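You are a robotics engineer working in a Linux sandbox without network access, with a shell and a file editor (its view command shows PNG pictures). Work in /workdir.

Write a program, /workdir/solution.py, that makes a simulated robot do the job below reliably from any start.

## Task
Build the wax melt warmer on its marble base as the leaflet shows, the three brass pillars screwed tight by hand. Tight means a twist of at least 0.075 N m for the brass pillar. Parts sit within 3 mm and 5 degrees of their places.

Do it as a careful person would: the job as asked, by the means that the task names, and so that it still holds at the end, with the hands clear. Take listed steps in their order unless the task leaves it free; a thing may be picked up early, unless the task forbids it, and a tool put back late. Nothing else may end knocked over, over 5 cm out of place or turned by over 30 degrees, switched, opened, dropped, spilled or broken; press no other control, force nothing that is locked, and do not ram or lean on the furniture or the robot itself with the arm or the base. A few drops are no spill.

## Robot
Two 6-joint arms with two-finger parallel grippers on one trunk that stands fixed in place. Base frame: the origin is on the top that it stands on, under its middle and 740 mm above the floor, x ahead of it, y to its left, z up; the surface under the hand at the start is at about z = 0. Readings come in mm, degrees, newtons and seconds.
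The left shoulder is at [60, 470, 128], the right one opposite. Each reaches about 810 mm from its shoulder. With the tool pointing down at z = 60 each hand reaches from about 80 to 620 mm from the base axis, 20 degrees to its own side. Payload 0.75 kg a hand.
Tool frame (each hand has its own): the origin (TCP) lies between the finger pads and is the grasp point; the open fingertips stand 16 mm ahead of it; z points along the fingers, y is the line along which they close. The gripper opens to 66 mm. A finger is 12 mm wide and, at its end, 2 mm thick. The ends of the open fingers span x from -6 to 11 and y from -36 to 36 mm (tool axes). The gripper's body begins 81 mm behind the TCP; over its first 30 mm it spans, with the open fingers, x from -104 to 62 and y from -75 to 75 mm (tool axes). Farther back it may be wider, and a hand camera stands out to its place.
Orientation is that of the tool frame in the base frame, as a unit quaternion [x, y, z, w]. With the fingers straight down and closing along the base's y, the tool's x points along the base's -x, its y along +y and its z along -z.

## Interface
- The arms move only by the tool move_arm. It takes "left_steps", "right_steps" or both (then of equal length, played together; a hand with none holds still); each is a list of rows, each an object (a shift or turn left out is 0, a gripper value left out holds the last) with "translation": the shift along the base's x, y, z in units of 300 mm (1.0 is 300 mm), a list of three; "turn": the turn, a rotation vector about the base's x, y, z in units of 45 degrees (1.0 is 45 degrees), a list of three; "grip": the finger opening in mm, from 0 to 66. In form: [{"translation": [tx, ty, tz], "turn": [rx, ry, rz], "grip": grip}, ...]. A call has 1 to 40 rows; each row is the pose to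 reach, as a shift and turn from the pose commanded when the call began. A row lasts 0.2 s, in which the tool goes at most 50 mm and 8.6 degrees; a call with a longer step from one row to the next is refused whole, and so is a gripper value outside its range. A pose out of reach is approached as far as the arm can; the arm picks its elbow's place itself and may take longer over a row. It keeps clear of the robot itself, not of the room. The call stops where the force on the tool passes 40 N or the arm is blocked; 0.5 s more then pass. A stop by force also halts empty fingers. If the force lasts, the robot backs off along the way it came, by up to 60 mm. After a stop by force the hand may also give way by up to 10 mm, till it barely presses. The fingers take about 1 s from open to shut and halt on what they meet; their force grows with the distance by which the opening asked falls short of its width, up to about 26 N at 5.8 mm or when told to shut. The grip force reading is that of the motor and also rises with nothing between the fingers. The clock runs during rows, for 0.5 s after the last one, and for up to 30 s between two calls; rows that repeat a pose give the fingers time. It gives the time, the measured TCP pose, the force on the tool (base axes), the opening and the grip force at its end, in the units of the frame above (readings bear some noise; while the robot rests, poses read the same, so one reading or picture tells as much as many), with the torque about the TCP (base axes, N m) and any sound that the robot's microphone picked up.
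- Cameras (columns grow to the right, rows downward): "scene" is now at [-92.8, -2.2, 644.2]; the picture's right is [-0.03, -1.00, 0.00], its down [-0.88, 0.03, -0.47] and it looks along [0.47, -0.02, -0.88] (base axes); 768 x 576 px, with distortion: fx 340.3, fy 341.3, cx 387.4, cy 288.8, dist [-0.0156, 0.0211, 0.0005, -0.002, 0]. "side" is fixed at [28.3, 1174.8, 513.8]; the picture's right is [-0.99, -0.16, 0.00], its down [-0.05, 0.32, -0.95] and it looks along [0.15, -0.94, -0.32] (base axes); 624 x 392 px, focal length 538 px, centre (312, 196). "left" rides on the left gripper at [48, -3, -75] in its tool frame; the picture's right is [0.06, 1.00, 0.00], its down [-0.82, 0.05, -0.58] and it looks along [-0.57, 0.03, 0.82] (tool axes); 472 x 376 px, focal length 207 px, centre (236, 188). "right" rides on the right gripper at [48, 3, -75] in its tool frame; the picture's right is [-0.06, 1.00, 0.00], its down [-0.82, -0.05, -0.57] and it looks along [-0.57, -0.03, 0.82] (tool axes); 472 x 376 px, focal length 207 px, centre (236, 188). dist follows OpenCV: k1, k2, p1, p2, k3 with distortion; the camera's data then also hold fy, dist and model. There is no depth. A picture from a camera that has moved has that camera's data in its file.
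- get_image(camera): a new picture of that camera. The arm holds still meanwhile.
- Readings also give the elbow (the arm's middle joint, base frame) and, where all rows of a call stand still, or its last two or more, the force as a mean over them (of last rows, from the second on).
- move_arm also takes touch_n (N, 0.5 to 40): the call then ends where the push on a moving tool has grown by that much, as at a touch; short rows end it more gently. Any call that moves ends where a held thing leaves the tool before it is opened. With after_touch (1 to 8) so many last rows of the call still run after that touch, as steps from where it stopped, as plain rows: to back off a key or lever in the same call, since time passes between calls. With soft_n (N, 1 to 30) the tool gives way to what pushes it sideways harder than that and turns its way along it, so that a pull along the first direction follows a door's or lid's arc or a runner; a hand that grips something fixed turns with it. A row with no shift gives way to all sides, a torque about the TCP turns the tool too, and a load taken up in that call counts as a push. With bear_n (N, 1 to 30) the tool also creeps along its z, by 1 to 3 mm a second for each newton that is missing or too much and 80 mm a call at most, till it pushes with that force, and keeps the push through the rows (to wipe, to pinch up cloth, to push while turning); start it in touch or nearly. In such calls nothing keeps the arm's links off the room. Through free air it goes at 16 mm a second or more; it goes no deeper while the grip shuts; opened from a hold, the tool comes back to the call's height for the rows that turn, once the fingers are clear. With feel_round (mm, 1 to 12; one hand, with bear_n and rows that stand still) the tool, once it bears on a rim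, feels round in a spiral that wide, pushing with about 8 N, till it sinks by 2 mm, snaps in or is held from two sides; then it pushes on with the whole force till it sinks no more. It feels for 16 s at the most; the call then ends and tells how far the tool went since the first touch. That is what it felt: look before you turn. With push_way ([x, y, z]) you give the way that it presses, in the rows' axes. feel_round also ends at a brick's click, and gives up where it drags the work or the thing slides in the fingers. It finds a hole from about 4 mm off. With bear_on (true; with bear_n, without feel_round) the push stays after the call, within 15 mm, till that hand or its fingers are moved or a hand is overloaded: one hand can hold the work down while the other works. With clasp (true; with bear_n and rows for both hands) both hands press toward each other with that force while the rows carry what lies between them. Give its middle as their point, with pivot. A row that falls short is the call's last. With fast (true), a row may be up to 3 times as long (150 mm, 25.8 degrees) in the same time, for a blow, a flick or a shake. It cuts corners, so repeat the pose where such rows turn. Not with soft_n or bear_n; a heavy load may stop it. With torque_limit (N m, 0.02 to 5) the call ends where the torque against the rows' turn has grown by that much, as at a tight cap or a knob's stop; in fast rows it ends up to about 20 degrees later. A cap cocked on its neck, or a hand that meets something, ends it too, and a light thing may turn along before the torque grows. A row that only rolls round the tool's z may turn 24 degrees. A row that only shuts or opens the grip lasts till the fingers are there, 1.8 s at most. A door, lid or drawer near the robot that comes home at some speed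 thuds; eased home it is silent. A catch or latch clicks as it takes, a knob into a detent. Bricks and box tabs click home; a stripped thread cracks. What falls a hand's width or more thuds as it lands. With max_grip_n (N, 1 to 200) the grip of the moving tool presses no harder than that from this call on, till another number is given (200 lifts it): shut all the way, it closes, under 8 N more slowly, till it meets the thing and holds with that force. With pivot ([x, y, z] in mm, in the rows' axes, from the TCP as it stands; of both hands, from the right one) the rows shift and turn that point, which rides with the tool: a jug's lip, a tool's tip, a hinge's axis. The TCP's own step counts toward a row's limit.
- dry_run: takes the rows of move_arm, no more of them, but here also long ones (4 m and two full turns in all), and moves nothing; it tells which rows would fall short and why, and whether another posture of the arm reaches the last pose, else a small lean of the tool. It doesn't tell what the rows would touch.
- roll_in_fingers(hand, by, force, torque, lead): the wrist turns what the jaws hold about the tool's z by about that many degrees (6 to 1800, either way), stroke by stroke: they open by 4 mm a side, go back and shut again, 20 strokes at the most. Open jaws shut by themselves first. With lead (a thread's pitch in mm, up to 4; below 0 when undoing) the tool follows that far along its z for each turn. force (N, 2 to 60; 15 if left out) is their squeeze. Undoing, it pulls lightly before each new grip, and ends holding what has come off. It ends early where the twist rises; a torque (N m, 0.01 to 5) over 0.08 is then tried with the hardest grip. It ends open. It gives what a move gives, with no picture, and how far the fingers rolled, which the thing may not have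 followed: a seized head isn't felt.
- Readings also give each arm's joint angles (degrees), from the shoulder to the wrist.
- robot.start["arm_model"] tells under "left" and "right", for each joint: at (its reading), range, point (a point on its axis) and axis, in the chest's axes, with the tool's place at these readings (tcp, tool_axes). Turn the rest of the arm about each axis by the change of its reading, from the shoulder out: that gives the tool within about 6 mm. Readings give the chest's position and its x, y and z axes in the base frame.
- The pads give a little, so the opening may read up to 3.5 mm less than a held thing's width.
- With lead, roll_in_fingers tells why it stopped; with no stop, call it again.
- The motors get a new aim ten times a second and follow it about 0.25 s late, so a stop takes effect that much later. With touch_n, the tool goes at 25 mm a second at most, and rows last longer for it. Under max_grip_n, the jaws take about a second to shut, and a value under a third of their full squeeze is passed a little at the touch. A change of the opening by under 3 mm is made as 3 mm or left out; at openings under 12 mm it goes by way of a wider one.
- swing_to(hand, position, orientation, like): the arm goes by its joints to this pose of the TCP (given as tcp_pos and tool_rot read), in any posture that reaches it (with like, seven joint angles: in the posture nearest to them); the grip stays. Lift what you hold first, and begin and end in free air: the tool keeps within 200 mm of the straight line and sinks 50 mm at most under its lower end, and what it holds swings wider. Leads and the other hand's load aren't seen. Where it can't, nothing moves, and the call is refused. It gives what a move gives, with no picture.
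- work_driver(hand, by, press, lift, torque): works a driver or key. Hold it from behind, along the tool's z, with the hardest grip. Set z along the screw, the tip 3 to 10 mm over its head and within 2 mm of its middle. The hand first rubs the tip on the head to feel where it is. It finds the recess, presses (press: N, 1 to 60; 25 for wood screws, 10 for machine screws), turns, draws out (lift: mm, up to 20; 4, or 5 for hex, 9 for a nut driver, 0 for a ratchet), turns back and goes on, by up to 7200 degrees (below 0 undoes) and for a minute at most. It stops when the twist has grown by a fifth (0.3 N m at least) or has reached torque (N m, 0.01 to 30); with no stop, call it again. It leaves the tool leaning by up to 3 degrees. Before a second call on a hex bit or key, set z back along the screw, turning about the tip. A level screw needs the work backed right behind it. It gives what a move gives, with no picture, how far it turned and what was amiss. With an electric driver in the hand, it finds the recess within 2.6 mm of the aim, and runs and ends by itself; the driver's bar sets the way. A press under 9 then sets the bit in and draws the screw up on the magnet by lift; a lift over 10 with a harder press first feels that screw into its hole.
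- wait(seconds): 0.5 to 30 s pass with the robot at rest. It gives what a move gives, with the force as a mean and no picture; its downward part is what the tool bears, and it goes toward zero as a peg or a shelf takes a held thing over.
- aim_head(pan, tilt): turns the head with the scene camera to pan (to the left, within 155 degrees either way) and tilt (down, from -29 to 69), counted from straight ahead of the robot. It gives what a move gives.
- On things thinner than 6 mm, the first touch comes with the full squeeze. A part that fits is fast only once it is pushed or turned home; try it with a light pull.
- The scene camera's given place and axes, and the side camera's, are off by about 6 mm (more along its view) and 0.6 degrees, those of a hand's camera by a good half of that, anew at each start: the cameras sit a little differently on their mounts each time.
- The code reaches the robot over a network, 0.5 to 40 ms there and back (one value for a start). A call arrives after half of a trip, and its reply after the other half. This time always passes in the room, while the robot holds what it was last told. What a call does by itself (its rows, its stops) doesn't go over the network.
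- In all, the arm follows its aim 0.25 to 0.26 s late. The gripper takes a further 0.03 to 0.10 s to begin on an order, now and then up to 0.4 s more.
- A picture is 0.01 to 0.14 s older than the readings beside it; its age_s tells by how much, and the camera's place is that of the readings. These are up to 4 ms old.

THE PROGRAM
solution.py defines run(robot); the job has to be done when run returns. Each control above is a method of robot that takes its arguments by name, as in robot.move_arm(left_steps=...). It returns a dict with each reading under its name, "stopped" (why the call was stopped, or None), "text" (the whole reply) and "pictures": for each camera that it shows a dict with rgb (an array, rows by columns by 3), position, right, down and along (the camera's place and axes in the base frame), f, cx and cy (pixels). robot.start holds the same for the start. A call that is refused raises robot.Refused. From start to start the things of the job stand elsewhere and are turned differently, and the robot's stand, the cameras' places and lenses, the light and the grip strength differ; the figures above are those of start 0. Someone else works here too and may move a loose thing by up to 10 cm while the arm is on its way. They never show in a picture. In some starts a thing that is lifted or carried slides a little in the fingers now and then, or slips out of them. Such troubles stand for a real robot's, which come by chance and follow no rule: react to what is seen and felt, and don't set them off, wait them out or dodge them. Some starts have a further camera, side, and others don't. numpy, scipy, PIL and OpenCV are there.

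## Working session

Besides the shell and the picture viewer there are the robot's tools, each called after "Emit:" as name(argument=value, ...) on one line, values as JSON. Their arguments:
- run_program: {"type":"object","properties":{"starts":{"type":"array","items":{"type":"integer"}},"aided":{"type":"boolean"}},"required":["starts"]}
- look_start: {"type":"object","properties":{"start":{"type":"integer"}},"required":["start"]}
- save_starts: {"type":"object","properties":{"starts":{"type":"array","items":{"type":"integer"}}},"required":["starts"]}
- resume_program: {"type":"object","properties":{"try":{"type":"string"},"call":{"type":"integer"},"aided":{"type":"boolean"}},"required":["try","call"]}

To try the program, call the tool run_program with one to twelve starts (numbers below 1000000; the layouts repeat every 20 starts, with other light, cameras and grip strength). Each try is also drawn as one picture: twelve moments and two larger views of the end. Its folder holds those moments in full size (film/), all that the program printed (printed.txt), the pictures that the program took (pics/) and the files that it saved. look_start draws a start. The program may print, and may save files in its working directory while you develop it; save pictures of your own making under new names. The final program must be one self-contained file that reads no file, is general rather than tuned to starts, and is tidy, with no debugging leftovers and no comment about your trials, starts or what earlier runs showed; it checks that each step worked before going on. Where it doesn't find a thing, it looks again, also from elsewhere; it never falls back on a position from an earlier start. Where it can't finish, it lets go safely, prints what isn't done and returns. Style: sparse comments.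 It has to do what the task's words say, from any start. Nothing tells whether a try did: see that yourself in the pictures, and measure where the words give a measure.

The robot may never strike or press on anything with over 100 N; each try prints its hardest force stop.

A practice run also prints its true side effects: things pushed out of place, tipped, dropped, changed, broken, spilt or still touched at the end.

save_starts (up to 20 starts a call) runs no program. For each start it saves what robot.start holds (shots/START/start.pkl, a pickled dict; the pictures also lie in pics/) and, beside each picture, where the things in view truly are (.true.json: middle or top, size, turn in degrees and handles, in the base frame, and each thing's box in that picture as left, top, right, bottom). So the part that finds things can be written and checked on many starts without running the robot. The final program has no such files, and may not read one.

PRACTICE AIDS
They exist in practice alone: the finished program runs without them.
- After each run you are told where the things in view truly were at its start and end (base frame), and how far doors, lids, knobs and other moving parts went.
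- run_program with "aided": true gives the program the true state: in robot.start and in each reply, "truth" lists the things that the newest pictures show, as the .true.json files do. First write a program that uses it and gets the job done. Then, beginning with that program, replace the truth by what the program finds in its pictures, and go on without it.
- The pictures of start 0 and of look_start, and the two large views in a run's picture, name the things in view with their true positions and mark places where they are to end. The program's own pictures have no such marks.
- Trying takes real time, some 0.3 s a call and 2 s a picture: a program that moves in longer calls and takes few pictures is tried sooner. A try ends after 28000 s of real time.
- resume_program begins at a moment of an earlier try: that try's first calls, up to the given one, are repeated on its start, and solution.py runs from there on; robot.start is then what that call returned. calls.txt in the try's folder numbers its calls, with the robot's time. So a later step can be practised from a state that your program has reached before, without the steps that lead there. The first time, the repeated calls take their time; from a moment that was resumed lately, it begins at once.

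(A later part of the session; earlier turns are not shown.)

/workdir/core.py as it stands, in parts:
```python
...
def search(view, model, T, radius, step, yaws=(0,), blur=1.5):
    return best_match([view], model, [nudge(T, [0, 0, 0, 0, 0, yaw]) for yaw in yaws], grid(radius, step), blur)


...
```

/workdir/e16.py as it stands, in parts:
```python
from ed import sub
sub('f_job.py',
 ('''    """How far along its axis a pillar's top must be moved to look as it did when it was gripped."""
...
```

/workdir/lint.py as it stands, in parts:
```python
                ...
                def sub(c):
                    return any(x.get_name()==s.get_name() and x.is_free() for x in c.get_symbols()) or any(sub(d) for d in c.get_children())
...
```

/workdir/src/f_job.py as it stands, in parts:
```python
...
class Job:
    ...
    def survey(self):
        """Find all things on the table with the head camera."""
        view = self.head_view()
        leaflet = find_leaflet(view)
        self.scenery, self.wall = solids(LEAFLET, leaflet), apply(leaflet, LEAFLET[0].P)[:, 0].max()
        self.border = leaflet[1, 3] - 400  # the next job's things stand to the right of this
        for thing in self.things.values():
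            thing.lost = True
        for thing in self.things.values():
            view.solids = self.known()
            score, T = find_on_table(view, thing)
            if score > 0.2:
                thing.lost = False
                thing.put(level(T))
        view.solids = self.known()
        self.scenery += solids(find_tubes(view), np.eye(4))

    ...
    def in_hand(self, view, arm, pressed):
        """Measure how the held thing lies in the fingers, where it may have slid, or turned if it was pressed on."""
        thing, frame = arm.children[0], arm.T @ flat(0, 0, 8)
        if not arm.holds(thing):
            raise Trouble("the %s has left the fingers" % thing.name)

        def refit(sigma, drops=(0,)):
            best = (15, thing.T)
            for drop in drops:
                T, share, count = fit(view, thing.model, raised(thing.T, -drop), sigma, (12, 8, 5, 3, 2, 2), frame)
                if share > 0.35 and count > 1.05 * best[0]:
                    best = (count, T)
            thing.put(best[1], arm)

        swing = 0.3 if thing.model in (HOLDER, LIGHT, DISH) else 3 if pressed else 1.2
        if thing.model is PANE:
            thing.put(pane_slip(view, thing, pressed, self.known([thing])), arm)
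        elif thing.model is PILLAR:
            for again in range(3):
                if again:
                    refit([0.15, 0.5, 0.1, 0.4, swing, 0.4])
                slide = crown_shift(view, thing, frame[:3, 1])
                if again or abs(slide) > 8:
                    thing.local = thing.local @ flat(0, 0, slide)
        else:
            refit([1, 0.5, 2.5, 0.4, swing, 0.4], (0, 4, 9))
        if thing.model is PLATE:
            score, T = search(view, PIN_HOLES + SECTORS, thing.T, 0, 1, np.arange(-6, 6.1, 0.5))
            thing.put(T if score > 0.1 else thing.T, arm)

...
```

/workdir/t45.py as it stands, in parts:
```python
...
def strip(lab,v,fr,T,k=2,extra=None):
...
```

Emit:
run_program(starts=[79,80,81,82,83,84,85,86,87,88,89,90])

```text
start 79: the program ran to its end; ended at 812 s after 413 calls; force stops 0; side effects: none; picture: runs/051_start79/film.png
truly, at the start (base frame, mm): marble warmer base middle [344.0, 85.0, 15.0], turned -101.0 degrees; teal tealight holder middle [124.0, 233.0, 13.0], turned -59.0 degrees; red night light middle [205.0, 34.0, 11.0], turned 138.0 degrees; amber pane middle [306.0, 230.0, 48.0], turned -87.0 degrees; amber pane middle [356.0, 232.0, 48.0], turned -87.0 degrees; amber pane middle [406.0, 235.0, 48.0], turned -87.0 degrees; black top plate middle [287.0, -199.0, 9.0], turned -12.0 degrees; white melt dish middle [527.0, -234.0, 11.0], turned -177.0 degrees; purple wax melt middle [383.0, 452.0, 10.0], turned 161.0 degrees; brass pillar middle [270.0, -59.0, 59.0], turned -87.0 degrees; brass pillar middle [320.0, -56.0, 59.0], turned -87.0 degrees; brass pillar middle [369.0, -53.0, 59.0], turned -87.0 degrees; pane stand middle [356.0, 232.0, 12.0], turned -87.0 degrees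; pillar block middle [320.0, -56.0, 11.0], turned -87.0 degrees; warmer leaflet middle [578.0, 119.0, 133.0], turned -87.0 degrees; medium mould tube middle [323.0, -330.0, 40.0], turned -90.0 degrees
truly, at the end (base frame, mm): marble warmer base middle [347.0, 96.0, 15.0], turned -103.0 degrees; teal tealight holder middle [347.0, 96.0, 31.0], turned -28.0 degrees; red night light middle [347.0, 95.0, 48.0], turned 170.0 degrees; amber pane middle [358.0, 59.0, 56.0], turned 16.0 degrees; amber pane middle [311.0, 104.0, 56.0], turned -103.0 degrees; amber pane middle [374.0, 124.0, 56.0], turned -43.0 degrees; black top plate middle [347.0, 96.0, 122.0], turned 137.0 degrees; white melt dish middle [347.0, 96.0, 135.0], turned -144.0 degrees; purple wax melt middle [347.0, 96.0, 145.0], turned 103.0 degrees; brass pillar middle [331.0, 150.0, 71.0], turned -89.0 degrees; brass pillar middle [401.0, 83.0, 71.0], turned -88.0 degrees; brass pillar middle [309.0, 55.0, 71.0], turned -88.0 degrees; red mould foot middle [323.0, -420.0, 10.0], turned -90.0 degrees; yellow mould foot middle [228.0, -420.0, 10.0], turned -90.0 degrees; medium mould tube middle [323.0, -330.0, 40.0], turned -90.0 degrees; wide mould tube middle [228.0, -330.0, 31.0], turned -90.0 degrees
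  SLID t536 c293 f115 amber pane [ 1.6 -0.   4.3  0.  -0.   0. ]
  TROUBLE t807 c412 f185 None 38.9 [345.   94.7 198.5]
hol lig pil pil pil pan 0.65 0.29 pan 0.64 0.39 pan 0.61 0.34 pla pla dis mel [1104, 1104, 1114]

start 80: the program ran to its end; ended at 827 s after 432 calls; force stops 0; side effects: none; picture: runs/051_start80/film.png
truly, at the start (base frame, mm): marble warmer base middle [308.0, -23.0, 15.0], turned -100.0 degrees; teal tealight holder middle [176.0, 288.0, 13.0], turned 151.0 degrees; red night light middle [179.0, -16.0, 11.0], turned -87.0 degrees; amber pane middle [302.0, 141.0, 48.0], turned -72.0 degrees; amber pane middle [350.0, 157.0, 48.0], turned -72.0 degrees; amber pane middle [397.0, 173.0, 48.0], turned -72.0 degrees; black top plate middle [121.0, -243.0, 9.0], turned -70.0 degrees; white melt dish middle [482.0, -301.0, 11.0], turned -11.0 degrees; purple wax melt middle [301.0, 278.0, 10.0], turned 155.0 degrees; brass pillar middle [286.0, -165.0, 59.0], turned -84.0 degrees; brass pillar middle [336.0, -159.0, 59.0], turned -84.0 degrees; brass pillar middle [386.0, -154.0, 59.0], turned -84.0 degrees; pane stand middle [350.0, 157.0, 12.0], turned -72.0 degrees; warmer leaflet middle [578.0, 63.0, 133.0], turned -94.0 degrees; pillar block middle [336.0, -159.0, 11.0], turned -84.0 degrees; medium mould tube middle [323.0, -430.0, 40.0], turned -90.0 degrees
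truly, at the end (base frame, mm): marble warmer base middle [294.0, -33.0, 15.0], turned -98.0 degrees; teal tealight holder middle [294.0, -33.0, 31.0], turned 143.0 degrees; red night light middle [295.0, -33.0, 48.0], turned -95.0 degrees; amber pane middle [309.0, -69.0, 56.0], turned -158.0 degrees; amber pane middle [254.0, -28.0, 56.0], turned -98.0 degrees; amber pane middle [320.0, -1.0, 56.0], turned -38.0 degrees; black top plate middle [294.0, -33.0, 122.0], turned -99.0 degrees; white melt dish middle [295.0, -34.0, 135.0], turned 41.0 degrees; purple wax melt middle [295.0, -32.0, 145.0], turned 130.0 degrees; brass pillar middle [273.0, 19.0, 71.0], turned -78.0 degrees; brass pillar middle [260.0, -77.0, 71.0], turned -67.0 degrees; brass pillar middle [350.0, -41.0, 71.0], turned -9.0 degrees; medium mould tube middle [323.0, -430.0, 40.0], turned -90.0 degrees; wide mould tube middle [228.0, -430.0, 31.0], turned -90.0 degrees; red mould foot middle [323.0, -520.0, 10.0], turned -90.0 degrees; slim mould tube middle [418.0, -430.0, 50.0], turned -90.0 degrees
  TROUBLE t557 c315 f119 the amber pane needs another grasp 65.6 [312.  -34.4 134.9]
  TROUBLE t821 c431 f188 None 38.9 [301.4 -31.6 197.4]
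hol lig pil pil pil pan 0.67 0.31 pan 0.59 0.30 pan 0.66 0.32 pan 0.64 0.31 pla dis mel [1133, 1407, 1108]

start 81: the program ran to its end; ended at 752 s after 390 calls; force stops 0; side effects: none; picture: runs/051_start81/film.png
truly, at the start (base frame, mm): marble warmer base middle [342.0, 120.0, 15.0], turned -88.0 degrees; teal tealight holder middle [336.0, 390.0, 13.0], turned -98.0 degrees; red night light middle [228.0, 211.0, 11.0], turned 175.0 degrees; amber pane middle [306.0, 280.0, 48.0], turned -95.0 degrees; amber pane middle [356.0, 275.0, 48.0], turned -95.0 degrees; amber pane middle [406.0, 271.0, 48.0], turned -95.0 degrees; black top plate middle [402.0, -145.0, 9.0], turned 56.0 degrees; white melt dish middle [484.0, 114.0, 11.0], turned 124.0 degrees; purple wax melt middle [489.0, 210.0, 10.0], turned -167.0 degrees; brass pillar middle [376.0, 8.0, 59.0], turned -98.0 degrees; brass pillar middle [425.0, 1.0, 59.0], turned -98.0 degrees; brass pillar middle [475.0, -6.0, 59.0], turned -98.0 degrees; pane stand middle [356.0, 275.0, 12.0], turned -95.0 degrees; pillar block middle [425.0, 1.0, 11.0], turned -98.0 degrees; medium mould tube middle [373.0, -280.0, 40.0], turned -90.0 degrees; wide mould tube middle [278.0, -280.0, 31.0], turned -90.0 degrees
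truly, at the end (base frame, mm): marble warmer base middle [341.0, 128.0, 15.0], turned -90.0 degrees; teal tealight holder middle [341.0, 128.0, 31.0], turned -99.0 degrees; red night light middle [341.0, 128.0, 48.0], turned 145.0 degrees; amber pane middle [360.0, 94.0, 56.0], turned 29.0 degrees; amber pane middle [302.0, 128.0, 56.0], turned -90.0 degrees; amber pane middle [361.0, 161.0, 56.0], turned -30.0 degrees; black top plate middle [341.0, 128.0, 122.0], turned 149.0 degrees; white melt dish middle [341.0, 127.0, 135.0], turned 61.0 degrees; purple wax melt middle [340.0, 126.0, 145.0], turned 178.0 degrees; brass pillar middle [312.0, 80.0, 71.0], turned -105.0 degrees; brass pillar middle [397.0, 127.0, 71.0], turned -106.0 degrees; brass pillar middle [313.0, 177.0, 71.0], turned -121.0 degrees; yellow mould foot middle [278.0, -370.0, 10.0], turned -90.0 degrees; red mould foot middle [373.0, -370.0, 10.0], turned -90.0 degrees; wide mould tube middle [278.0, -280.0, 31.0], turned -90.0 degrees; medium mould tube middle [373.0, -280.0, 40.0], turned -90.0 degrees
  TROUBLE t630 c332 f141 the top plate has moved 66.0 [ 394.9 -146.1   54.9]
  TROUBLE t748 c389 f186 None 38.8 [339.2 123.  198. ]
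hol lig pil pil pil pan 0.62 0.31 pan 0.66 0.32 pan 0.57 0.30 pla dis mel [1108, 1120, 1132]

start 82: the program ran to its end; ended at 797 s after 416 calls; force stops 0; side effects: none; picture: runs/051_start82/film.png
truly, at the start (base frame, mm): marble warmer base middle [360.0, -58.0, 15.0], turned -178.0 degrees; teal tealight holder middle [195.0, 305.0, 13.0], turned -130.0 degrees; red night light middle [417.0, 195.0, 11.0], turned -94.0 degrees; amber pane middle [235.0, 109.0, 48.0], turned -101.0 degrees; amber pane middle [284.0, 99.0, 48.0], turned -101.0 degrees; amber pane middle [333.0, 90.0, 48.0], turned -101.0 degrees; black top plate middle [291.0, -355.0, 9.0], turned -83.0 degrees; white melt dish middle [459.0, -275.0, 11.0], turned 163.0 degrees; purple wax melt middle [467.0, 287.0, 10.0], turned 132.0 degrees; brass pillar middle [284.0, -172.0, 59.0], turned -96.0 degrees; brass pillar middle [333.0, -177.0, 59.0], turned -96.0 degrees; brass pillar middle [383.0, -182.0, 59.0], turned -96.0 degrees; pane stand middle [284.0, 99.0, 12.0], turned -101.0 degrees; warmer leaflet middle [615.0, -2.0, 133.0], turned -93.0 degrees; pillar block middle [333.0, -177.0, 11.0], turned -96.0 degrees; wide mould tube middle [278.0, -480.0, 31.0], turned -90.0 degrees
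truly, at the end (base frame, mm): marble warmer base middle [354.0, -68.0, 15.0], turned -178.0 degrees; teal tealight holder middle [354.0, -68.0, 31.0], turned -143.0 degrees; red night light middle [354.0, -67.0, 48.0], turned -104.0 degrees; amber pane middle [321.0, -88.0, 56.0], turned -58.0 degrees; amber pane middle [390.0, -87.0, 56.0], turned -118.0 degrees; amber pane middle [353.0, -29.0, 56.0], turned 2.0 degrees; black top plate middle [355.0, -68.0, 122.0], turned -58.0 degrees; white melt dish middle [355.0, -68.0, 135.0], turned -179.0 degrees; purple wax melt middle [355.0, -69.0, 145.0], turned 105.0 degrees; brass pillar middle [402.0, -38.0, 71.0], turned -74.0 degrees; brass pillar middle [356.0, -124.0, 71.0], turned -88.0 degrees; brass pillar middle [305.0, -41.0, 71.0], turned -58.0 degrees; wide mould tube middle [278.0, -480.0, 31.0], turned -90.0 degrees; medium mould tube middle [373.0, -480.0, 40.0], turned -90.0 degrees; yellow mould foot middle [278.0, -570.0, 10.0], turned -90.0 degrees; red mould foot middle [373.0, -570.0, 10.0], turned -90.0 degrees
  TROUBLE t790 c415 f181 None 38.8 [357.7 -63.2 195.1]
hol lig pil pil pil pan 0.59 0.32 pan 0.65 0.32 pan 0.58 0.35 pla dis mel [1080, 1093, 1095]

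start 83: the program ran to its end; ended at 842 s after 445 calls; force stops 0; side effects: none; picture: runs/051_start83/film.png
truly, at the start (base frame, mm): marble warmer base middle [367.0, 40.0, 15.0], turned 10.0 degrees; teal tealight holder middle [390.0, 436.0, 13.0], turned 77.0 degrees; red night light middle [199.0, 130.0, 11.0], turned -129.0 degrees; amber pane middle [281.0, 202.0, 48.0], turned -89.0 degrees; amber pane middle [331.0, 203.0, 48.0], turned -89.0 degrees; amber pane middle [381.0, 204.0, 48.0], turned -89.0 degrees; black top plate middle [156.0, -229.0, 9.0], turned -171.0 degrees; white melt dish middle [345.0, -251.0, 11.0], turned -130.0 degrees; purple wax melt middle [339.0, 291.0, 10.0], turned 91.0 degrees; brass pillar middle [275.0, -125.0, 59.0], turned -91.0 degrees; brass pillar middle [325.0, -126.0, 59.0], turned -91.0 degrees; brass pillar middle [375.0, -127.0, 59.0], turned -91.0 degrees; pillar block middle [325.0, -126.0, 11.0], turned -91.0 degrees; pane stand middle [331.0, 203.0, 12.0], turned -89.0 degrees; slim mould tube middle [418.0, -380.0, 50.0], turned -90.0 degrees; medium mould tube middle [323.0, -380.0, 40.0], turned -90.0 degrees
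truly, at the end (base frame, mm): marble warmer base middle [364.0, 52.0, 15.0], turned 16.0 degrees; teal tealight holder middle [364.0, 52.0, 31.0], turned 32.0 degrees; red night light middle [364.0, 52.0, 48.0], turned -86.0 degrees; amber pane middle [375.0, 14.0, 56.0], turned 16.0 degrees; amber pane middle [326.0, 61.0, 56.0], turned -104.0 degrees; amber pane middle [391.0, 80.0, 56.0], turned -44.0 degrees; black top plate middle [365.0, 52.0, 122.0], turned 136.0 degrees; white melt dish middle [364.0, 51.0, 135.0], turned -109.0 degrees; purple wax melt middle [364.0, 52.0, 145.0], turned 92.0 degrees; brass pillar middle [349.0, 106.0, 71.0], turned -75.0 degrees; brass pillar middle [418.0, 38.0, 71.0], turned -89.0 degrees; brass pillar middle [325.0, 12.0, 71.0], turned -75.0 degrees; medium mould tube middle [323.0, -380.0, 40.0], turned -90.0 degrees; red mould foot middle [323.0, -470.0, 10.0], turned -90.0 degrees; wide mould tube middle [228.0, -380.0, 31.0], turned -90.0 degrees; yellow mould foot middle [228.0, -470.0, 10.0], turned -90.0 degrees
  TROUBLE t837 c444 f192 None 38.8 [362.1  52.2 194.4]
hol lig pil pil pil pan 0.68 0.33 pan 0.57 0.38 pan 0.64 0.31 pla dis mel [1095, 1082, 1091]

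start 84: the program ran to its end; ended at 825 s after 421 calls; force stops 0; side effects: none; picture: runs/051_start84/film.png
truly, at the start (base frame, mm): marble warmer base middle [403.0, 93.0, 15.0], turned -92.0 degrees; teal tealight holder middle [440.0, 366.0, 13.0], turned 49.0 degrees; red night light middle [133.0, 355.0, 11.0], turned -93.0 degrees; amber pane middle [296.0, 247.0, 48.0], turned -95.0 degrees; amber pane middle [346.0, 242.0, 48.0], turned -95.0 degrees; amber pane middle [395.0, 238.0, 48.0], turned -95.0 degrees; black top plate middle [359.0, -193.0, 9.0], turned -178.0 degrees; white melt dish middle [238.0, 92.0, 11.0], turned 15.0 degrees; purple wax melt middle [513.0, 330.0, 10.0], turned -10.0 degrees; brass pillar middle [358.0, -75.0, 59.0], turned -91.0 degrees; brass pillar middle [408.0, -76.0, 59.0], turned -91.0 degrees; brass pillar middle [458.0, -77.0, 59.0], turned -91.0 degrees; pillar block middle [408.0, -76.0, 11.0], turned -91.0 degrees; pane stand middle [346.0, 242.0, 12.0], turned -95.0 degrees; medium mould tube middle [373.0, -330.0, 40.0], turned -90.0 degrees; wide mould tube middle [278.0, -330.0, 31.0], turned -90.0 degrees
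truly, at the end (base frame, mm): marble warmer base middle [405.0, 104.0, 15.0], turned -97.0 degrees; teal tealight holder middle [406.0, 104.0, 31.0], turned 12.0 degrees; amber pane middle [421.0, 68.0, 56.0], turned 23.0 degrees; amber pane middle [367.0, 109.0, 56.0], turned -97.0 degrees; amber pane middle [430.0, 135.0, 56.0], turned -37.0 degrees; black top plate middle [405.0, 105.0, 122.0], turned -97.0 degrees; white melt dish middle [405.0, 104.0, 135.0], turned 8.0 degrees; purple wax melt middle [405.0, 103.0, 145.0], turned -46.0 degrees; brass pillar middle [461.0, 97.0, 71.0], turned -82.0 degrees; brass pillar middle [384.0, 156.0, 71.0], turned -97.0 degrees; brass pillar middle [372.0, 59.0, 71.0], turned -97.0 degrees; yellow mould foot middle [278.0, -420.0, 10.0], turned -90.0 degrees; red mould foot middle [373.0, -420.0, 10.0], turned -90.0 degrees; wide mould tube middle [278.0, -330.0, 31.0], turned -90.0 degrees; medium mould tube middle [373.0, -330.0, 40.0], turned -90.0 degrees; slim mould tube middle [468.0, -330.0, 50.0], turned -90.0 degrees
  SLID t194 c81 f56 brass pillar [ 8.7 -1.7 26.8  0.9 -1.3 -0.4]
  SLID t606 c323 f125 amber pane [ 2.9  0.   3.2  0.  -0.5  0. ]
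  SLID t816 c417 f183 wax melt [ 0.2 -0.1 -3.1  0.  -0.1 -0. ]
  TROUBLE t820 c420 f186 None 39.4 [417.3  96.2 192.9]
hol lig pil pil pil pan 0.61 0.31 pan 0.57 0.41 pan 0.60 0.37 pla dis mel [1108, 1122, 1129]

start 85: the program ran to its end; ended at 892 s after 442 calls; force stops 0; side effects: none; picture: runs/051_start85/film.png
truly, at the start (base frame, mm): marble warmer base middle [280.0, 33.0, 15.0], turned -88.0 degrees; teal tealight holder middle [244.0, 417.0, 13.0], turned 80.0 degrees; red night light middle [506.0, 315.0, 11.0], turned -78.0 degrees; amber pane middle [230.0, 172.0, 48.0], turned -79.0 degrees; amber pane middle [279.0, 181.0, 48.0], turned -79.0 degrees; amber pane middle [328.0, 191.0, 48.0], turned -79.0 degrees; black top plate middle [306.0, -227.0, 9.0], turned 107.0 degrees; white melt dish middle [444.0, -222.0, 11.0], turned 105.0 degrees; purple wax melt middle [415.0, 212.0, 10.0], turned -27.0 degrees; brass pillar middle [341.0, -93.0, 59.0], turned -88.0 degrees; brass pillar middle [391.0, -92.0, 59.0], turned -88.0 degrees; brass pillar middle [441.0, -90.0, 59.0], turned -88.0 degrees; pane stand middle [279.0, 181.0, 12.0], turned -79.0 degrees; pillar block middle [391.0, -92.0, 11.0], turned -88.0 degrees; warmer leaflet middle [597.0, 3.0, 133.0], turned -91.0 degrees; medium mould tube middle [323.0, -380.0, 40.0], turned -90.0 degrees
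truly, at the end (base frame, mm): marble warmer base middle [267.0, 27.0, 15.0], turned -95.0 degrees; teal tealight holder middle [267.0, 27.0, 31.0], turned 31.0 degrees; red night light middle [267.0, 26.0, 48.0], turned -128.0 degrees; amber pane middle [283.0, -8.0, 56.0], turned -155.0 degrees; amber pane middle [226.0, 31.0, 56.0], turned -95.0 degrees; amber pane middle [290.0, 59.0, 56.0], turned -35.0 degrees; black top plate middle [267.0, 28.0, 122.0], turned 145.0 degrees; white melt dish middle [267.0, 27.0, 135.0], turned 144.0 degrees; purple wax melt middle [268.0, 27.0, 145.0], turned -63.0 degrees; brass pillar middle [244.0, 78.0, 71.0], turned -65.0 degrees; brass pillar middle [323.0, 22.0, 71.0], turned -80.0 degrees; brass pillar middle [235.0, -18.0, 71.0], turned -74.0 degrees; medium mould tube middle [323.0, -380.0, 40.0], turned -90.0 degrees; red mould foot middle [323.0, -470.0, 10.0], turned -90.0 degrees; wide mould tube middle [228.0, -380.0, 31.0], turned -90.0 degrees; yellow mould foot middle [228.0, -470.0, 10.0], turned -90.0 degrees
  SLID t452 c241 f107 brass pillar [ 3.  -0.  -0.7  0.1  2.6  0. ]
  TROUBLE t700 c360 f150 the top plate has moved 65.5 [ 309.  -227.1   58.7]
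  TROUBLE t725 c370 f157 stopped in row 7 (right hand): the held thing left the tool; the commanded pose is now the measured one 0.0 [ 309.5 -231.   166.9]
  FOUND top plate [ 311.3 -232.9    0. ] False
  TROUBLE t774 c387 f164 the top plate has moved 65.9 [ 312.8 -233.1   59.3]
  SLID t841 c416 f185 melt dish [ 0.3  0.4  5.3 -0.2  0.2  0. ]
  TROUBLE t886 c441 f209 None 38.6 [274.3  24.5 197.3]
hol lig pil pil pil pil pan 0.66 0.29 pan 0.69 0.33 pan 0.61 0.34 pla dis mel [1107, 1080, 1112]

start 86: the program ran to its end; ended at 752 s after 388 calls; force stops 0; side effects: none; picture: runs/051_start86/film.png
truly, at the start (base frame, mm): marble warmer base middle [344.0, 127.0, 15.0], turned -80.0 degrees; teal tealight holder middle [191.0, 368.0, 13.0], turned -70.0 degrees; red night light middle [214.0, 455.0, 11.0], turned 174.0 degrees; amber pane middle [327.0, 331.0, 48.0], turned -102.0 degrees; amber pane middle [376.0, 321.0, 48.0], turned -102.0 degrees; amber pane middle [425.0, 311.0, 48.0], turned -102.0 degrees; black top plate middle [241.0, -146.0, 9.0], turned -94.0 degrees; white melt dish middle [560.0, -156.0, 11.0], turned -121.0 degrees; purple wax melt middle [391.0, 465.0, 10.0], turned 39.0 degrees; brass pillar middle [254.0, -14.0, 59.0], turned -88.0 degrees; brass pillar middle [304.0, -12.0, 59.0], turned -88.0 degrees; brass pillar middle [354.0, -11.0, 59.0], turned -88.0 degrees; pillar block middle [304.0, -12.0, 11.0], turned -88.0 degrees; pane stand middle [376.0, 321.0, 12.0], turned -102.0 degrees; medium mould tube middle [373.0, -280.0, 40.0], turned -90.0 degrees; wide mould tube middle [278.0, -280.0, 31.0], turned -90.0 degrees
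truly, at the end (base frame, mm): marble warmer base middle [343.0, 133.0, 15.0], turned -80.0 degrees; teal tealight holder middle [343.0, 133.0, 31.0], turned -75.0 degrees; red night light middle [344.0, 133.0, 48.0], turned 106.0 degrees; amber pane middle [367.0, 103.0, 56.0], turned 40.0 degrees; amber pane middle [357.0, 170.0, 56.0], turned -20.0 degrees; amber pane middle [305.0, 127.0, 56.0], turned -80.0 degrees; black top plate middle [343.0, 133.0, 122.0], turned -80.0 degrees; white melt dish middle [342.0, 132.0, 135.0], turned -75.0 degrees; purple wax melt middle [342.0, 132.0, 145.0], turned -26.0 degrees; brass pillar middle [398.0, 143.0, 71.0], turned -141.0 degrees; brass pillar middle [323.0, 81.0, 71.0], turned -141.0 degrees; brass pillar middle [307.0, 177.0, 71.0], turned -81.0 degrees; yellow mould foot middle [278.0, -370.0, 10.0], turned -90.0 degrees; red mould foot middle [373.0, -370.0, 10.0], turned -90.0 degrees; wide mould tube middle [278.0, -280.0, 31.0], turned -90.0 degrees; medium mould tube middle [373.0, -280.0, 40.0], turned -90.0 degrees
  SLID t651 c334 f147 top plate [ 0.5 -0.1  0.1  1.1 -0.2  3.3]
  TROUBLE t747 c387 f184 None 38.6 [343.3 128.1 196.2]
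hol lig pil pil pil pan 0.64 0.28 pan 0.64 0.29 pan 0.66 0.32 pla dis mel [1118, 1126, 1123]

start 87: the program ran to its end; ended at 805 s after 399 calls; force stops 0; side effects: none; picture: runs/051_start87/film.png
truly, at the start (base frame, mm): marble warmer base middle [367.0, 24.0, 15.0], turned -173.0 degrees; teal tealight holder middle [269.0, 346.0, 13.0], turned -144.0 degrees; red night light middle [575.0, 354.0, 11.0], turned -142.0 degrees; amber pane middle [268.0, 230.0, 48.0], turned -98.0 degrees; amber pane middle [318.0, 224.0, 48.0], turned -98.0 degrees; amber pane middle [367.0, 217.0, 48.0], turned -98.0 degrees; black top plate middle [139.0, -5.0, 9.0], turned -4.0 degrees; white melt dish middle [236.0, -172.0, 11.0], turned 155.0 degrees; purple wax melt middle [446.0, 243.0, 10.0], turned -121.0 degrees; brass pillar middle [387.0, -116.0, 59.0], turned -108.0 degrees; brass pillar middle [435.0, -132.0, 59.0], turned -108.0 degrees; brass pillar middle [482.0, -148.0, 59.0], turned -108.0 degrees; pane stand middle [318.0, 224.0, 12.0], turned -98.0 degrees; pillar block middle [435.0, -132.0, 11.0], turned -108.0 degrees; warmer leaflet middle [637.0, 78.0, 133.0], turned -88.0 degrees; wide mould tube middle [278.0, -380.0, 31.0], turned -90.0 degrees
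truly, at the end (base frame, mm): marble warmer base middle [366.0, 21.0, 15.0], turned -176.0 degrees; teal tealight holder middle [366.0, 20.0, 31.0], turned -155.0 degrees; red night light middle [367.0, 20.0, 48.0], turned -103.0 degrees; amber pane middle [401.0, 3.0, 56.0], turned -116.0 degrees; amber pane middle [363.0, 59.0, 56.0], turned 4.0 degrees; amber pane middle [334.0, -2.0, 56.0], turned -56.0 degrees; black top plate middle [367.0, 20.0, 122.0], turned 64.0 degrees; white melt dish middle [367.0, 19.0, 135.0], turned 159.0 degrees; purple wax melt middle [367.0, 19.0, 145.0], turned -148.0 degrees; brass pillar middle [412.0, 52.0, 71.0], turned -96.0 degrees; brass pillar middle [316.0, 45.0, 71.0], turned -81.0 degrees; brass pillar middle [370.0, -35.0, 71.0], turned -81.0 degrees; yellow mould foot middle [278.0, -470.0, 10.0], turned -90.0 degrees; wide mould tube middle [278.0, -380.0, 31.0], turned -90.0 degrees; medium mould tube middle [373.0, -380.0, 40.0], turned -90.0 degrees; red mould foot middle [373.0, -470.0, 10.0], turned -90.0 degrees
  TROUBLE t800 c398 f186 None 39.0 [370.   15.3 196.2]
hol lig pil pil pil pan 0.64 0.30 pan 0.66 0.33 pan 0.65 0.33 pla dis mel [1106, 1108, 1132]

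start 88: the program ran to its end; ended at 756 s after 389 calls; force stops 0; side effects: none; picture: runs/051_start88/film.png
truly, at the start (base frame, mm): marble warmer base middle [297.0, 82.0, 15.0], turned -100.0 degrees; teal tealight holder middle [277.0, 348.0, 13.0], turned -77.0 degrees; red night light middle [421.0, 7.0, 11.0], turned 119.0 degrees; amber pane middle [207.0, 248.0, 48.0], turned -93.0 degrees; amber pane middle [257.0, 246.0, 48.0], turned -93.0 degrees; amber pane middle [307.0, 244.0, 48.0], turned -93.0 degrees; black top plate middle [349.0, -219.0, 9.0], turned -92.0 degrees; white melt dish middle [484.0, -217.0, 11.0], turned -123.0 degrees; purple wax melt middle [396.0, 256.0, 10.0], turned 9.0 degrees; brass pillar middle [235.0, -56.0, 59.0], turned -93.0 degrees; brass pillar middle [285.0, -58.0, 59.0], turned -93.0 degrees; brass pillar middle [335.0, -61.0, 59.0], turned -93.0 degrees; pane stand middle [257.0, 246.0, 12.0], turned -93.0 degrees; pillar block middle [285.0, -58.0, 11.0], turned -93.0 degrees; warmer leaflet middle [574.0, 57.0, 133.0], turned -90.0 degrees; medium mould tube middle [323.0, -330.0, 40.0], turned -90.0 degrees
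truly, at the end (base frame, mm): marble warmer base middle [292.0, 89.0, 15.0], turned -102.0 degrees; teal tealight holder middle [292.0, 88.0, 31.0], turned -57.0 degrees; red night light middle [292.0, 88.0, 48.0], turned 109.0 degrees; amber pane middle [305.0, 52.0, 56.0], turned 18.0 degrees; amber pane middle [254.0, 96.0, 56.0], turned -102.0 degrees; amber pane middle [318.0, 118.0, 56.0], turned -42.0 degrees; black top plate middle [292.0, 89.0, 122.0], turned 19.0 degrees; white melt dish middle [292.0, 89.0, 135.0], turned -86.0 degrees; purple wax melt middle [292.0, 88.0, 145.0], turned -17.0 degrees; brass pillar middle [275.0, 142.0, 71.0], turned -131.0 degrees; brass pillar middle [347.0, 77.0, 71.0], turned -86.0 degrees; brass pillar middle [255.0, 47.0, 71.0], turned -87.0 degrees; red mould foot middle [323.0, -420.0, 10.0], turned -90.0 degrees; yellow mould foot middle [228.0, -420.0, 10.0], turned -90.0 degrees; medium mould tube middle [323.0, -330.0, 40.0], turned -90.0 degrees; wide mould tube middle [228.0, -330.0, 31.0], turned -90.0 degrees
  TROUBLE t751 c388 f180 None 38.9 [296.6  86.9 196.3]
hol lig pil pil pil pan 0.64 0.30 pan 0.67 0.34 pan 0.64 0.31 pla dis mel [1124, 1100, 1088]

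start 89: the program ran to its end; ended at 898 s after 482 calls; force stops 0; side effects: none; picture: runs/051_start89/film.png
truly, at the start (base frame, mm): marble warmer base middle [364.0, 34.0, 15.0], turned -71.0 degrees; teal tealight holder middle [193.0, 91.0, 13.0], turned 98.0 degrees; red night light middle [185.0, 251.0, 11.0], turned 49.0 degrees; amber pane middle [291.0, 201.0, 48.0], turned -86.0 degrees; amber pane middle [340.0, 205.0, 48.0], turned -86.0 degrees; amber pane middle [390.0, 208.0, 48.0], turned -86.0 degrees; black top plate middle [145.0, -211.0, 9.0], turned 82.0 degrees; white melt dish middle [528.0, -279.0, 11.0], turned 140.0 degrees; purple wax melt middle [483.0, 301.0, 10.0], turned -152.0 degrees; brass pillar middle [293.0, -98.0, 59.0], turned -95.0 degrees; brass pillar middle [342.0, -102.0, 59.0], turned -95.0 degrees; brass pillar middle [392.0, -106.0, 59.0], turned -95.0 degrees; pane stand middle [340.0, 205.0, 12.0], turned -86.0 degrees; pillar block middle [342.0, -102.0, 11.0], turned -95.0 degrees; warmer leaflet middle [607.0, 2.0, 133.0], turned -81.0 degrees; medium mould tube middle [373.0, -380.0, 40.0], turned -90.0 degrees
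truly, at the end (base frame, mm): marble warmer base middle [365.0, 35.0, 15.0], turned -72.0 degrees; teal tealight holder middle [365.0, 35.0, 31.0], turned 115.0 degrees; red night light middle [366.0, 35.0, 48.0], turned 51.0 degrees; amber pane middle [394.0, 8.0, 56.0], turned -132.0 degrees; amber pane middle [373.0, 73.0, 56.0], turned -12.0 degrees; amber pane middle [328.0, 22.0, 56.0], turned -72.0 degrees; black top plate middle [365.0, 35.0, 122.0], turned 48.0 degrees; white melt dish middle [365.0, 35.0, 135.0], turned 172.0 degrees; purple wax melt middle [365.0, 34.0, 145.0], turned -114.0 degrees; brass pillar middle [418.0, 52.0, 71.0], turned -87.0 degrees; brass pillar middle [323.0, 72.0, 71.0], turned -72.0 degrees; brass pillar middle [353.0, -20.0, 71.0], turned -88.0 degrees; wide mould tube middle [278.0, -380.0, 31.0], turned -90.0 degrees; yellow mould foot middle [278.0, -470.0, 10.0], turned -90.0 degrees; medium mould tube middle [373.0, -380.0, 40.0], turned -90.0 degrees; red mould foot middle [373.0, -470.0, 10.0], turned -90.0 degrees
  TROUBLE t771 c400 f173 the wax melt is not where it was 51.2 [491.2 296.4  62.4]
  FOUND wax melt [558.1 256.1   0. ] False
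  TROUBLE t859 c457 f237 the wax melt does not go in 31.7 [370.9  35.1 161. ]
  TROUBLE t892 c481 f267 None 38.6 [370.9  35.5 196.1]
hol lig pil pil pil pan 0.64 0.34 pan 0.61 0.37 pan 0.65 0.35 pla dis mel mel mel mel mel mel mel mel mel mel [1082, 1104, 1115]

start 90: the program ran to its end; ended at 801 s after 415 calls; force stops 0; side effects: none; picture: runs/051_start90/film.png
truly, at the start (base frame, mm): marble warmer base middle [302.0, 63.0, 15.0], turned -87.0 degrees; teal tealight holder middle [237.0, 382.0, 13.0], turned 20.0 degrees; red night light middle [419.0, 144.0, 11.0], turned 150.0 degrees; amber pane middle [237.0, 220.0, 48.0], turned -56.0 degrees; amber pane middle [279.0, 248.0, 48.0], turned -56.0 degrees; amber pane middle [320.0, 277.0, 48.0], turned -56.0 degrees; black top plate middle [310.0, -186.0, 9.0], turned 99.0 degrees; white melt dish middle [473.0, -164.0, 11.0], turned 6.0 degrees; purple wax melt middle [413.0, 214.0, 10.0], turned -85.0 degrees; brass pillar middle [276.0, -65.0, 59.0], turned -89.0 degrees; brass pillar middle [326.0, -64.0, 59.0], turned -89.0 degrees; brass pillar middle [376.0, -63.0, 59.0], turned -89.0 degrees; pillar block middle [326.0, -64.0, 11.0], turned -89.0 degrees; warmer leaflet middle [580.0, 145.0, 133.0], turned -90.0 degrees; pane stand middle [279.0, 248.0, 12.0], turned -56.0 degrees; medium mould tube middle [323.0, -330.0, 40.0], turned -90.0 degrees
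truly, at the end (base frame, mm): marble warmer base middle [303.0, 65.0, 15.0], turned -85.0 degrees; teal tealight holder middle [303.0, 65.0, 31.0], turned -5.0 degrees; red night light middle [303.0, 65.0, 48.0], turned 143.0 degrees; amber pane middle [325.0, 33.0, 56.0], turned -145.0 degrees; amber pane middle [319.0, 100.0, 56.0], turned -25.0 degrees; amber pane middle [265.0, 61.0, 56.0], turned -85.0 degrees; black top plate middle [303.0, 65.0, 122.0], turned 155.0 degrees; white melt dish middle [303.0, 65.0, 135.0], turned 41.0 degrees; purple wax melt middle [303.0, 65.0, 145.0], turned -110.0 degrees; brass pillar middle [358.0, 70.0, 71.0], turned -100.0 degrees; brass pillar middle [270.0, 111.0, 71.0], turned -87.0 degrees; brass pillar middle [279.0, 14.0, 71.0], turned -69.0 degrees; red mould foot middle [323.0, -420.0, 10.0], turned -90.0 degrees; yellow mould foot middle [228.0, -420.0, 10.0], turned -90.0 degrees; medium mould tube middle [323.0, -330.0, 40.0], turned -90.0 degrees; wide mould tube middle [228.0, -330.0, 31.0], turned -90.0 degrees
  TROUBLE t138 c56 f39 the night light is not where it was 57.0 [426.1 144.   58.7]
  FOUND night light [454.5  82.2   0. ] False
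  SLID t589 c321 f128 amber pane [ 1.4  0.  -2.7 -0.  -0.5  0. ]
  TROUBLE t795 c414 f187 None 38.5 [312.   63.4 194.3]
hol lig pil pil pil pil pan pan 0.60 0.30 pan 0.64 0.32 pan pan 0.63 0.32 pla dis mel [1111, 1116, 1092]
```

```bash
cd /workdir; ls runs/051_start89; sed -n '/pick.*wax/,$p' runs/051_start89/log.txt | grep -v "^left\|^right\|^chest\|^head\|^time\|^stops" | cut -c1-130 | head -75; echo; awk '/CK 4/,/CK 5/' runs/051_start80/log.txt | grep "twist\|screwed" | cut -c1-80
```

```text
calls.txt
ck_1.pkl
ck_10.pkl
ck_11.pkl
ck_2.pkl
ck_3.pkl
ck_4.pkl
ck_5.pkl
ck_6.pkl
ck_7.pkl
ck_8.pkl
ck_9.pkl
film
film.png
fits.pkl.gz
log.txt
moves.pkl
pics
printed.txt
solution.py
 pick t795 c410 f177 l wax melt tilt 15 open 31.7 [ 1.9 -0.1  0.1  0.1  0.1 -0.5]
      fit177 in_hand refit wax melt 0.91 58 [-0.9  0.1  2.3 -0.  -0.2  0. ]
      fit178 in_hand refit wax melt 0.91 58 [-2.1  0.1 -1.2 -0.  -0.6  0. ]
      fit179 in_hand refit wax melt 0.89 55 [-3.6  0.1 -5.5 -0.  -1.3  0. ]
      fit180 track sight marble base 0.97 198 [ 0.5 -1.5 -1.7 -0.7 -0.2  3.1]
      fit181 in_hand refit wax melt 0.86 56 [-0.2  0.1 -1.  -0.1  0.   0. ]
      fit182 in_hand refit wax melt 0.89 58 [-1.3  0.1 -4.1 -0.1 -0.4  0. ]
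      fit183 in_hand refit wax melt 0.71 44 [-2.9  0.  -7.9 -0.  -1.2  0. ]
      fit184 track sight marble base 0.94 193 [ 1.9 -1.8 -1.5 -0.6 -0.3  0.5]
   down (0, 0) 0 [-0.3 -1.   2.4 -0.3  0.   0. ] [0.6, -1.9, 10.4]
   down (0, 0) -2 [-0.6 -1.6  1.8 -0.4  0.1 -0. ] [0.1, -3.1, 10.3]
      fit185 in_hand refit wax melt 0.88 57 [-0.1  0.1  0.3 -0.   0.1  0. ]
      fit186 in_hand refit wax melt 0.85 55 [-1.3  0.1 -3.3 -0.1 -0.3  0. ]
      fit187 in_hand refit wax melt 0.83 52 [-2.9  0.1 -7.6 -0.1 -1.1  0. ]
      fit188 track sight marble base 0.95 230 [ 1.6 -2.2 -1.3 -0.6 -0.3  0.1]
      fit189 in_hand refit wax melt 0.91 60 [ 0.1 -0.1 -1.5 -0.   0.8  0. ]
      fit190 in_hand refit wax melt 0.86 56 [-1.5 -0.1 -4.  -0.  -1.4  0. ]
      fit191 in_hand refit wax melt 0.70 43 [-3.8 -0.1 -6.7  0.  -4.6 -0. ]
      fit192 track sight marble base 0.96 199 [ 0.5 -2.2 -1.3 -0.6 -0.3  0.6]
   down (0, 0) 0 [ 0.9 -1.2  2.7 -0.4 -0.1  0. ] [1.6, -2.0, 10.6]
   down (0, 0) -2 [ 0.4 -1.7  1.6 -0.6 -0.1  0. ] [1.5, -1.6, 9.9]
      fit193 in_hand refit wax melt 0.88 59 [ 0.   0.1  0.5 -0.   0.   0. ]
      fit194 in_hand refit wax melt 0.84 56 [-1.2  0.1 -3.2 -0.  -0.3  0. ]
      fit195 in_hand refit wax melt 0.80 53 [-2.8  0.2 -7.5 -0.  -1.   0. ]
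      fit196 track sight marble base 0.95 228 [ 1.9 -2.3 -1.3 -0.6 -0.4 -0.5]
      fit197 in_hand refit wax melt 0.90 60 [ 0.2 -0.  -1.4 -0.   0.5  0. ]
      fit198 in_hand refit wax melt 0.80 53 [-1.3  0.  -4.  -0.  -1.3  0. ]
      fit199 in_hand refit wax melt 0.63 40 [-3.5 -0.  -7.   0.  -4.2 -0. ]
      fit200 track sight marble base 0.96 201 [ 0.2 -1.9 -1.1 -0.6 -0.3  0.8]
   down (0, 0) 0 [ 0.5 -1.   2.2 -0.2  0.   0.3] [1.5, -2.2, 10.5]
   down (0, 0) -2 [ 0.  -1.9  1.7 -0.5 -0.2  0.1] [2.5, -1.3, 9.4]
      fit201 in_hand refit wax melt 0.91 61 [-0.2  0.1  0.7 -0.  -0.   0. ]
      fit202 in_hand refit wax melt 0.87 58 [-1.4  0.1 -3.  -0.  -0.4  0. ]
      fit203 in_hand refit wax melt 0.83 54 [-3.   0.2 -7.4 -0.  -1.1  0. ]
      fit204 track sight marble base 0.95 228 [ 1.9 -2.3 -1.1 -0.6 -0.4  2.1]
      fit205 in_hand refit wax melt 0.87 60 [ 0.3 -0.1 -1.4 -0.   1.   0. ]
      fit206 in_hand refit wax melt 0.81 55 [-1.4 -0.  -4.2 -0.  -1.4  0. ]
      fit207 in_hand refit wax melt 0.78 51 [-3.7  0.  -7.4  0.  -4.4 -0. ]
      fit208 track sight marble base 0.95 197 [ 0.3 -1.8 -1.1 -0.5 -0.4 -2.1]
   down (0, 1.5) 0 [0.8 0.8 1.7 0.1 0.1 0.1] [-0.3, 0.2, 6.1]
      fit209 in_hand refit wax melt 0.91 63 [-0.1  0.  -0.1 -0.  -0.1  0. ]
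      fit210 in_hand refit wax melt 0.88 61 [-1.3  0.  -3.8 -0.  -0.5  0. ]
      fit211 in_hand refit wax melt 0.86 59 [-3.  -0.  -8.3 -0.  -1.2  0. ]
      fit212 track sight marble base 0.90 217 [ 1.8 -2.6 -1.1 -0.5 -0.4 -0.3]
      fit213 in_hand refit wax melt 0.87 61 [ 0.4  0.  -0.3 -0.   1.3  0. ]
      fit214 in_hand refit wax melt 0.78 54 [-1.2  0.  -3.4 -0.  -0.9  0. ]
      fit215 in_hand refit wax melt 0.73 48 [-3.6  0.1 -6.6  0.  -4.3  0. ]
      fit216 track sight marble base 0.94 189 [ 0.2 -1.9 -1.1 -0.5 -0.3 -0.5]
   down (0, -1.5) 0 [-0.5 -1.9  2.  -0.1  0.1  0. ] [2.3, -0.9, 4.2]
   down (0, -1.5) -2 [-0.7 -2.5  1.7 -0.3  0.  -0.2] [1.1, -0.3, 8.2]
      fit217 in_hand refit wax melt 0.90 61 [-0.1 -0.   0.5 -0.  -0.   0. ]
      fit218 in_hand refit wax melt 0.88 59 [-1.5 -0.  -3.  -0.  -0.4  0. ]
      fit219 in_hand refit wax melt 0.84 56 [-3.3  0.  -7.3 -0.  -1.2  0. ]
      fit220 track sight marble base 0.95 206 [ 1.8 -2.  -1.1 -0.5 -0.4 -0.1]
      fit221 in_hand refit wax melt 0.91 63 [ 0.5  0.  -0.6 -0.   1.5  0. ]
      fit222 in_hand refit wax melt 0.87 59 [-1.1  0.  -3.8 -0.  -0.2  0. ]
      fit223 in_hand refit wax melt 0.79 52 [-3.7  0.  -6.9  0.  -4.4  0. ]
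      fit224 track sight marble base 0.98 195 [ 0.2 -2.  -1.1 -0.5 -0.3  0. ]
   down (1.5, 0) 0 [ 1.4 -0.4  2.  -0.2  0.1  0.2] [5.9, -6.4, 1.8]
   down (1.5, 0) -2 [ 0.9 -1.1  1.2 -0.5  0.2  0. ] [-1.2, 0.8, 7.5]
      fit225 in_hand refit wax melt 0.87 60 [-0.2 -0.  -0.  -0.   0.   0. ]
      fit226 in_hand refit wax melt 0.87 60 [-1.6 -0.  -3.7 -0.  -0.4  0. ]
      fit227 in_hand refit wax melt 0.81 56 [-3.5 -0.  -8.1 -0.  -1.2  0. ]
      fit228 track sight marble base 0.86 189 [ 1.8 -2.1 -1.2 -0.4 -0.4  0.2]
      fit229 in_hand refit wax melt 0.91 64 [ 0.4 -0.  -0.1 -0.   0.9  0. ]
      fit230 in_hand refit wax melt 0.87 59 [-1.3 -0.  -3.4 -0.  -0.7  0. ]
      fit231 in_hand refit wax melt 0.82 54 [-3.7 -0.  -7.1  0.  -3.9  0. ]
      fit232 track sight marble base 0.97 191 [ 0.4 -2.3 -1.  -0.4 -0.3 -0.3]
   down (-1.5, 0) 0 [-1.4 -0.7  0.3 -0.4 -0.1 -0.4] [0.2, -2.2, 9.8]
      fit233 in_hand refit wax melt 0.89 63 [-0.3  0.1 -0.8  0.   0.1 -0. ]
      fit234 in_hand refit wax melt 0.83 59 [-1.8  0.1 -4.4 -0.  -0.3  0. ]
      fit235 in_hand refit wax melt 0.81 58 [-3.7  0.1 -8.7 -0.  -1.2  0. ]
      fit236 track sight marble base 0.86 187 [ 1.7 -1.9 -1.1 -0.3 -0.4  0.2]
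  TROUBLE t859 c457 f237 the wax melt does not go in 31.7 [370.9  35.1 161. ]
      fit237 in_hand refit wax melt 0.90 66 [ 0.  -0.1  0.4  0.   0.1 -0. ]

   twist t327 c172 f82 r tilt 0 0.05 by 299  13.0
   twist t341 c181 f83 r tilt 0 0.05 by 299  13.0
   twist t354 c189 f84 r tilt 0 0.05 by 299  13.0
   twist t367 c197 f85 r tilt 0 0.05 by 299  13.0
   twist t381 c206 f86 r tilt 0 0.05 by 176 STOP 13.2
   twist t387 c211 f87 r tilt 0 0.14 by 28  13.0
   twist t391 c216 f88 r tilt 0 0.09 by 2 STOP 13.0
 screwed 1406.6788520078048 [307.  -29.4] 112.2
```

```bash
cd /workdir && for r in 029 030 037 043 051; do for d in runs/${r}_start*; do grep -h "SLID\|left the\|missed" $d/printed.txt | awk -v d=${d#runs/} '{print d, $0}' ; done; done | python3 -c "
import sys,re
for l in sys.stdin:
    m=re.search(r'SLID.*f\d+ (.*) \[(.*)\]',l)
    if m:
        v=[float(x) for x in m.group(2).split()]
        if v[2]>3: print(l.split()[0],m.group(1),v[:3])
    else: print(re.sub(r'stopped in row.*hand\): |; the commanded.*one','',l.strip())[:130])
"
```

```text
029_start13 amber pane [2.8, 1.0, 6.0]
029_start13 amber pane [0.1, -0.1, 5.5]
029_start16 amber pane [2.4, -0.2, 7.7]
029_start16 amber pane [2.6, -0.4, 6.2]
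029_start19 teal holder [0.6, 0.1, 5.3]
029_start19 amber pane [0.8, -0.3, 5.0]
029_start40 brass pillar [-0.4, 0.2, 16.8]
029_start41 night light [0.9, -0.3, 3.7]
029_start42 teal holder [0.1, -0.2, 5.5]
029_start42 amber pane [-0.0, -0.0, 7.7]
030_start43   TROUBLE t107 c38 f26 the held thing left the tool 0.0 [381.  439.6  47.3]
030_start43   TROUBLE t664 c353 f160 the held thing left the tool 0.0 [ 152.8 -232.2   46.6]
030_start43   TROUBLE t739 c389 f180 the held thing left the tool 0.0 [ 336.9 -252.8  177.8]
030_start45   TROUBLE t144 c54 f38 the held thing left the tool 16.2 [291.2  34.9  88.7]
030_start49 amber pane [2.2, -0.5, 5.8]
030_start49 amber pane [-6.3, 0.2, 3.7]
030_start52 amber pane [1.5, -0.5, 3.8]
030_start54 amber pane [4.6, -0.5, 9.9]
037_start58   TROUBLE t899 c430 f185 the held thing left the tool 0.0 [ 609.7 -265.4  138.2]
037_start62   TROUBLE t712 c368 f176 the held thing left the tool 0.0 [ 409.5 -283.3   47.8]
037_start64 amber pane [1.1, -0.2, 3.4]
043_start72   TROUBLE t300 c144 f73 the held thing left the tool 0.0 [420.  -89.3 159.2]
043_start74 teal holder [-2.3, -0.1, 6.6]
043_start78 teal holder [0.1, -0.1, 3.5]
051_start79 amber pane [1.6, -0.0, 4.3]
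051_start84 brass pillar [8.7, -1.7, 26.8]
051_start84 amber pane [2.9, 0.0, 3.2]
051_start85   TROUBLE t725 c370 f157 the held thing left the tool 0.0 [ 309.5 -231.   166.9]
051_start85 melt dish [0.3, 0.4, 5.3]
```

```bash
cd /workdir && python3 - <<'E'
from ed import sub
sub('f_job.py',("leaflet[1, 3] - 400  #","leaflet[1, 3] - 440  #"),
("                if again or abs(slide) > 8:\n","                if again or abs(slide) > 8:  # before the first fit, a pitch looks like a short slide\n"))
E
./build.sh dbg.py && python3 lint.py | grep -v "unused local\|in top"; rm -rf src_v5; cp -r src src_v5
```

```text
stored never loaded set()
self loads never stored set()
max line 120
```

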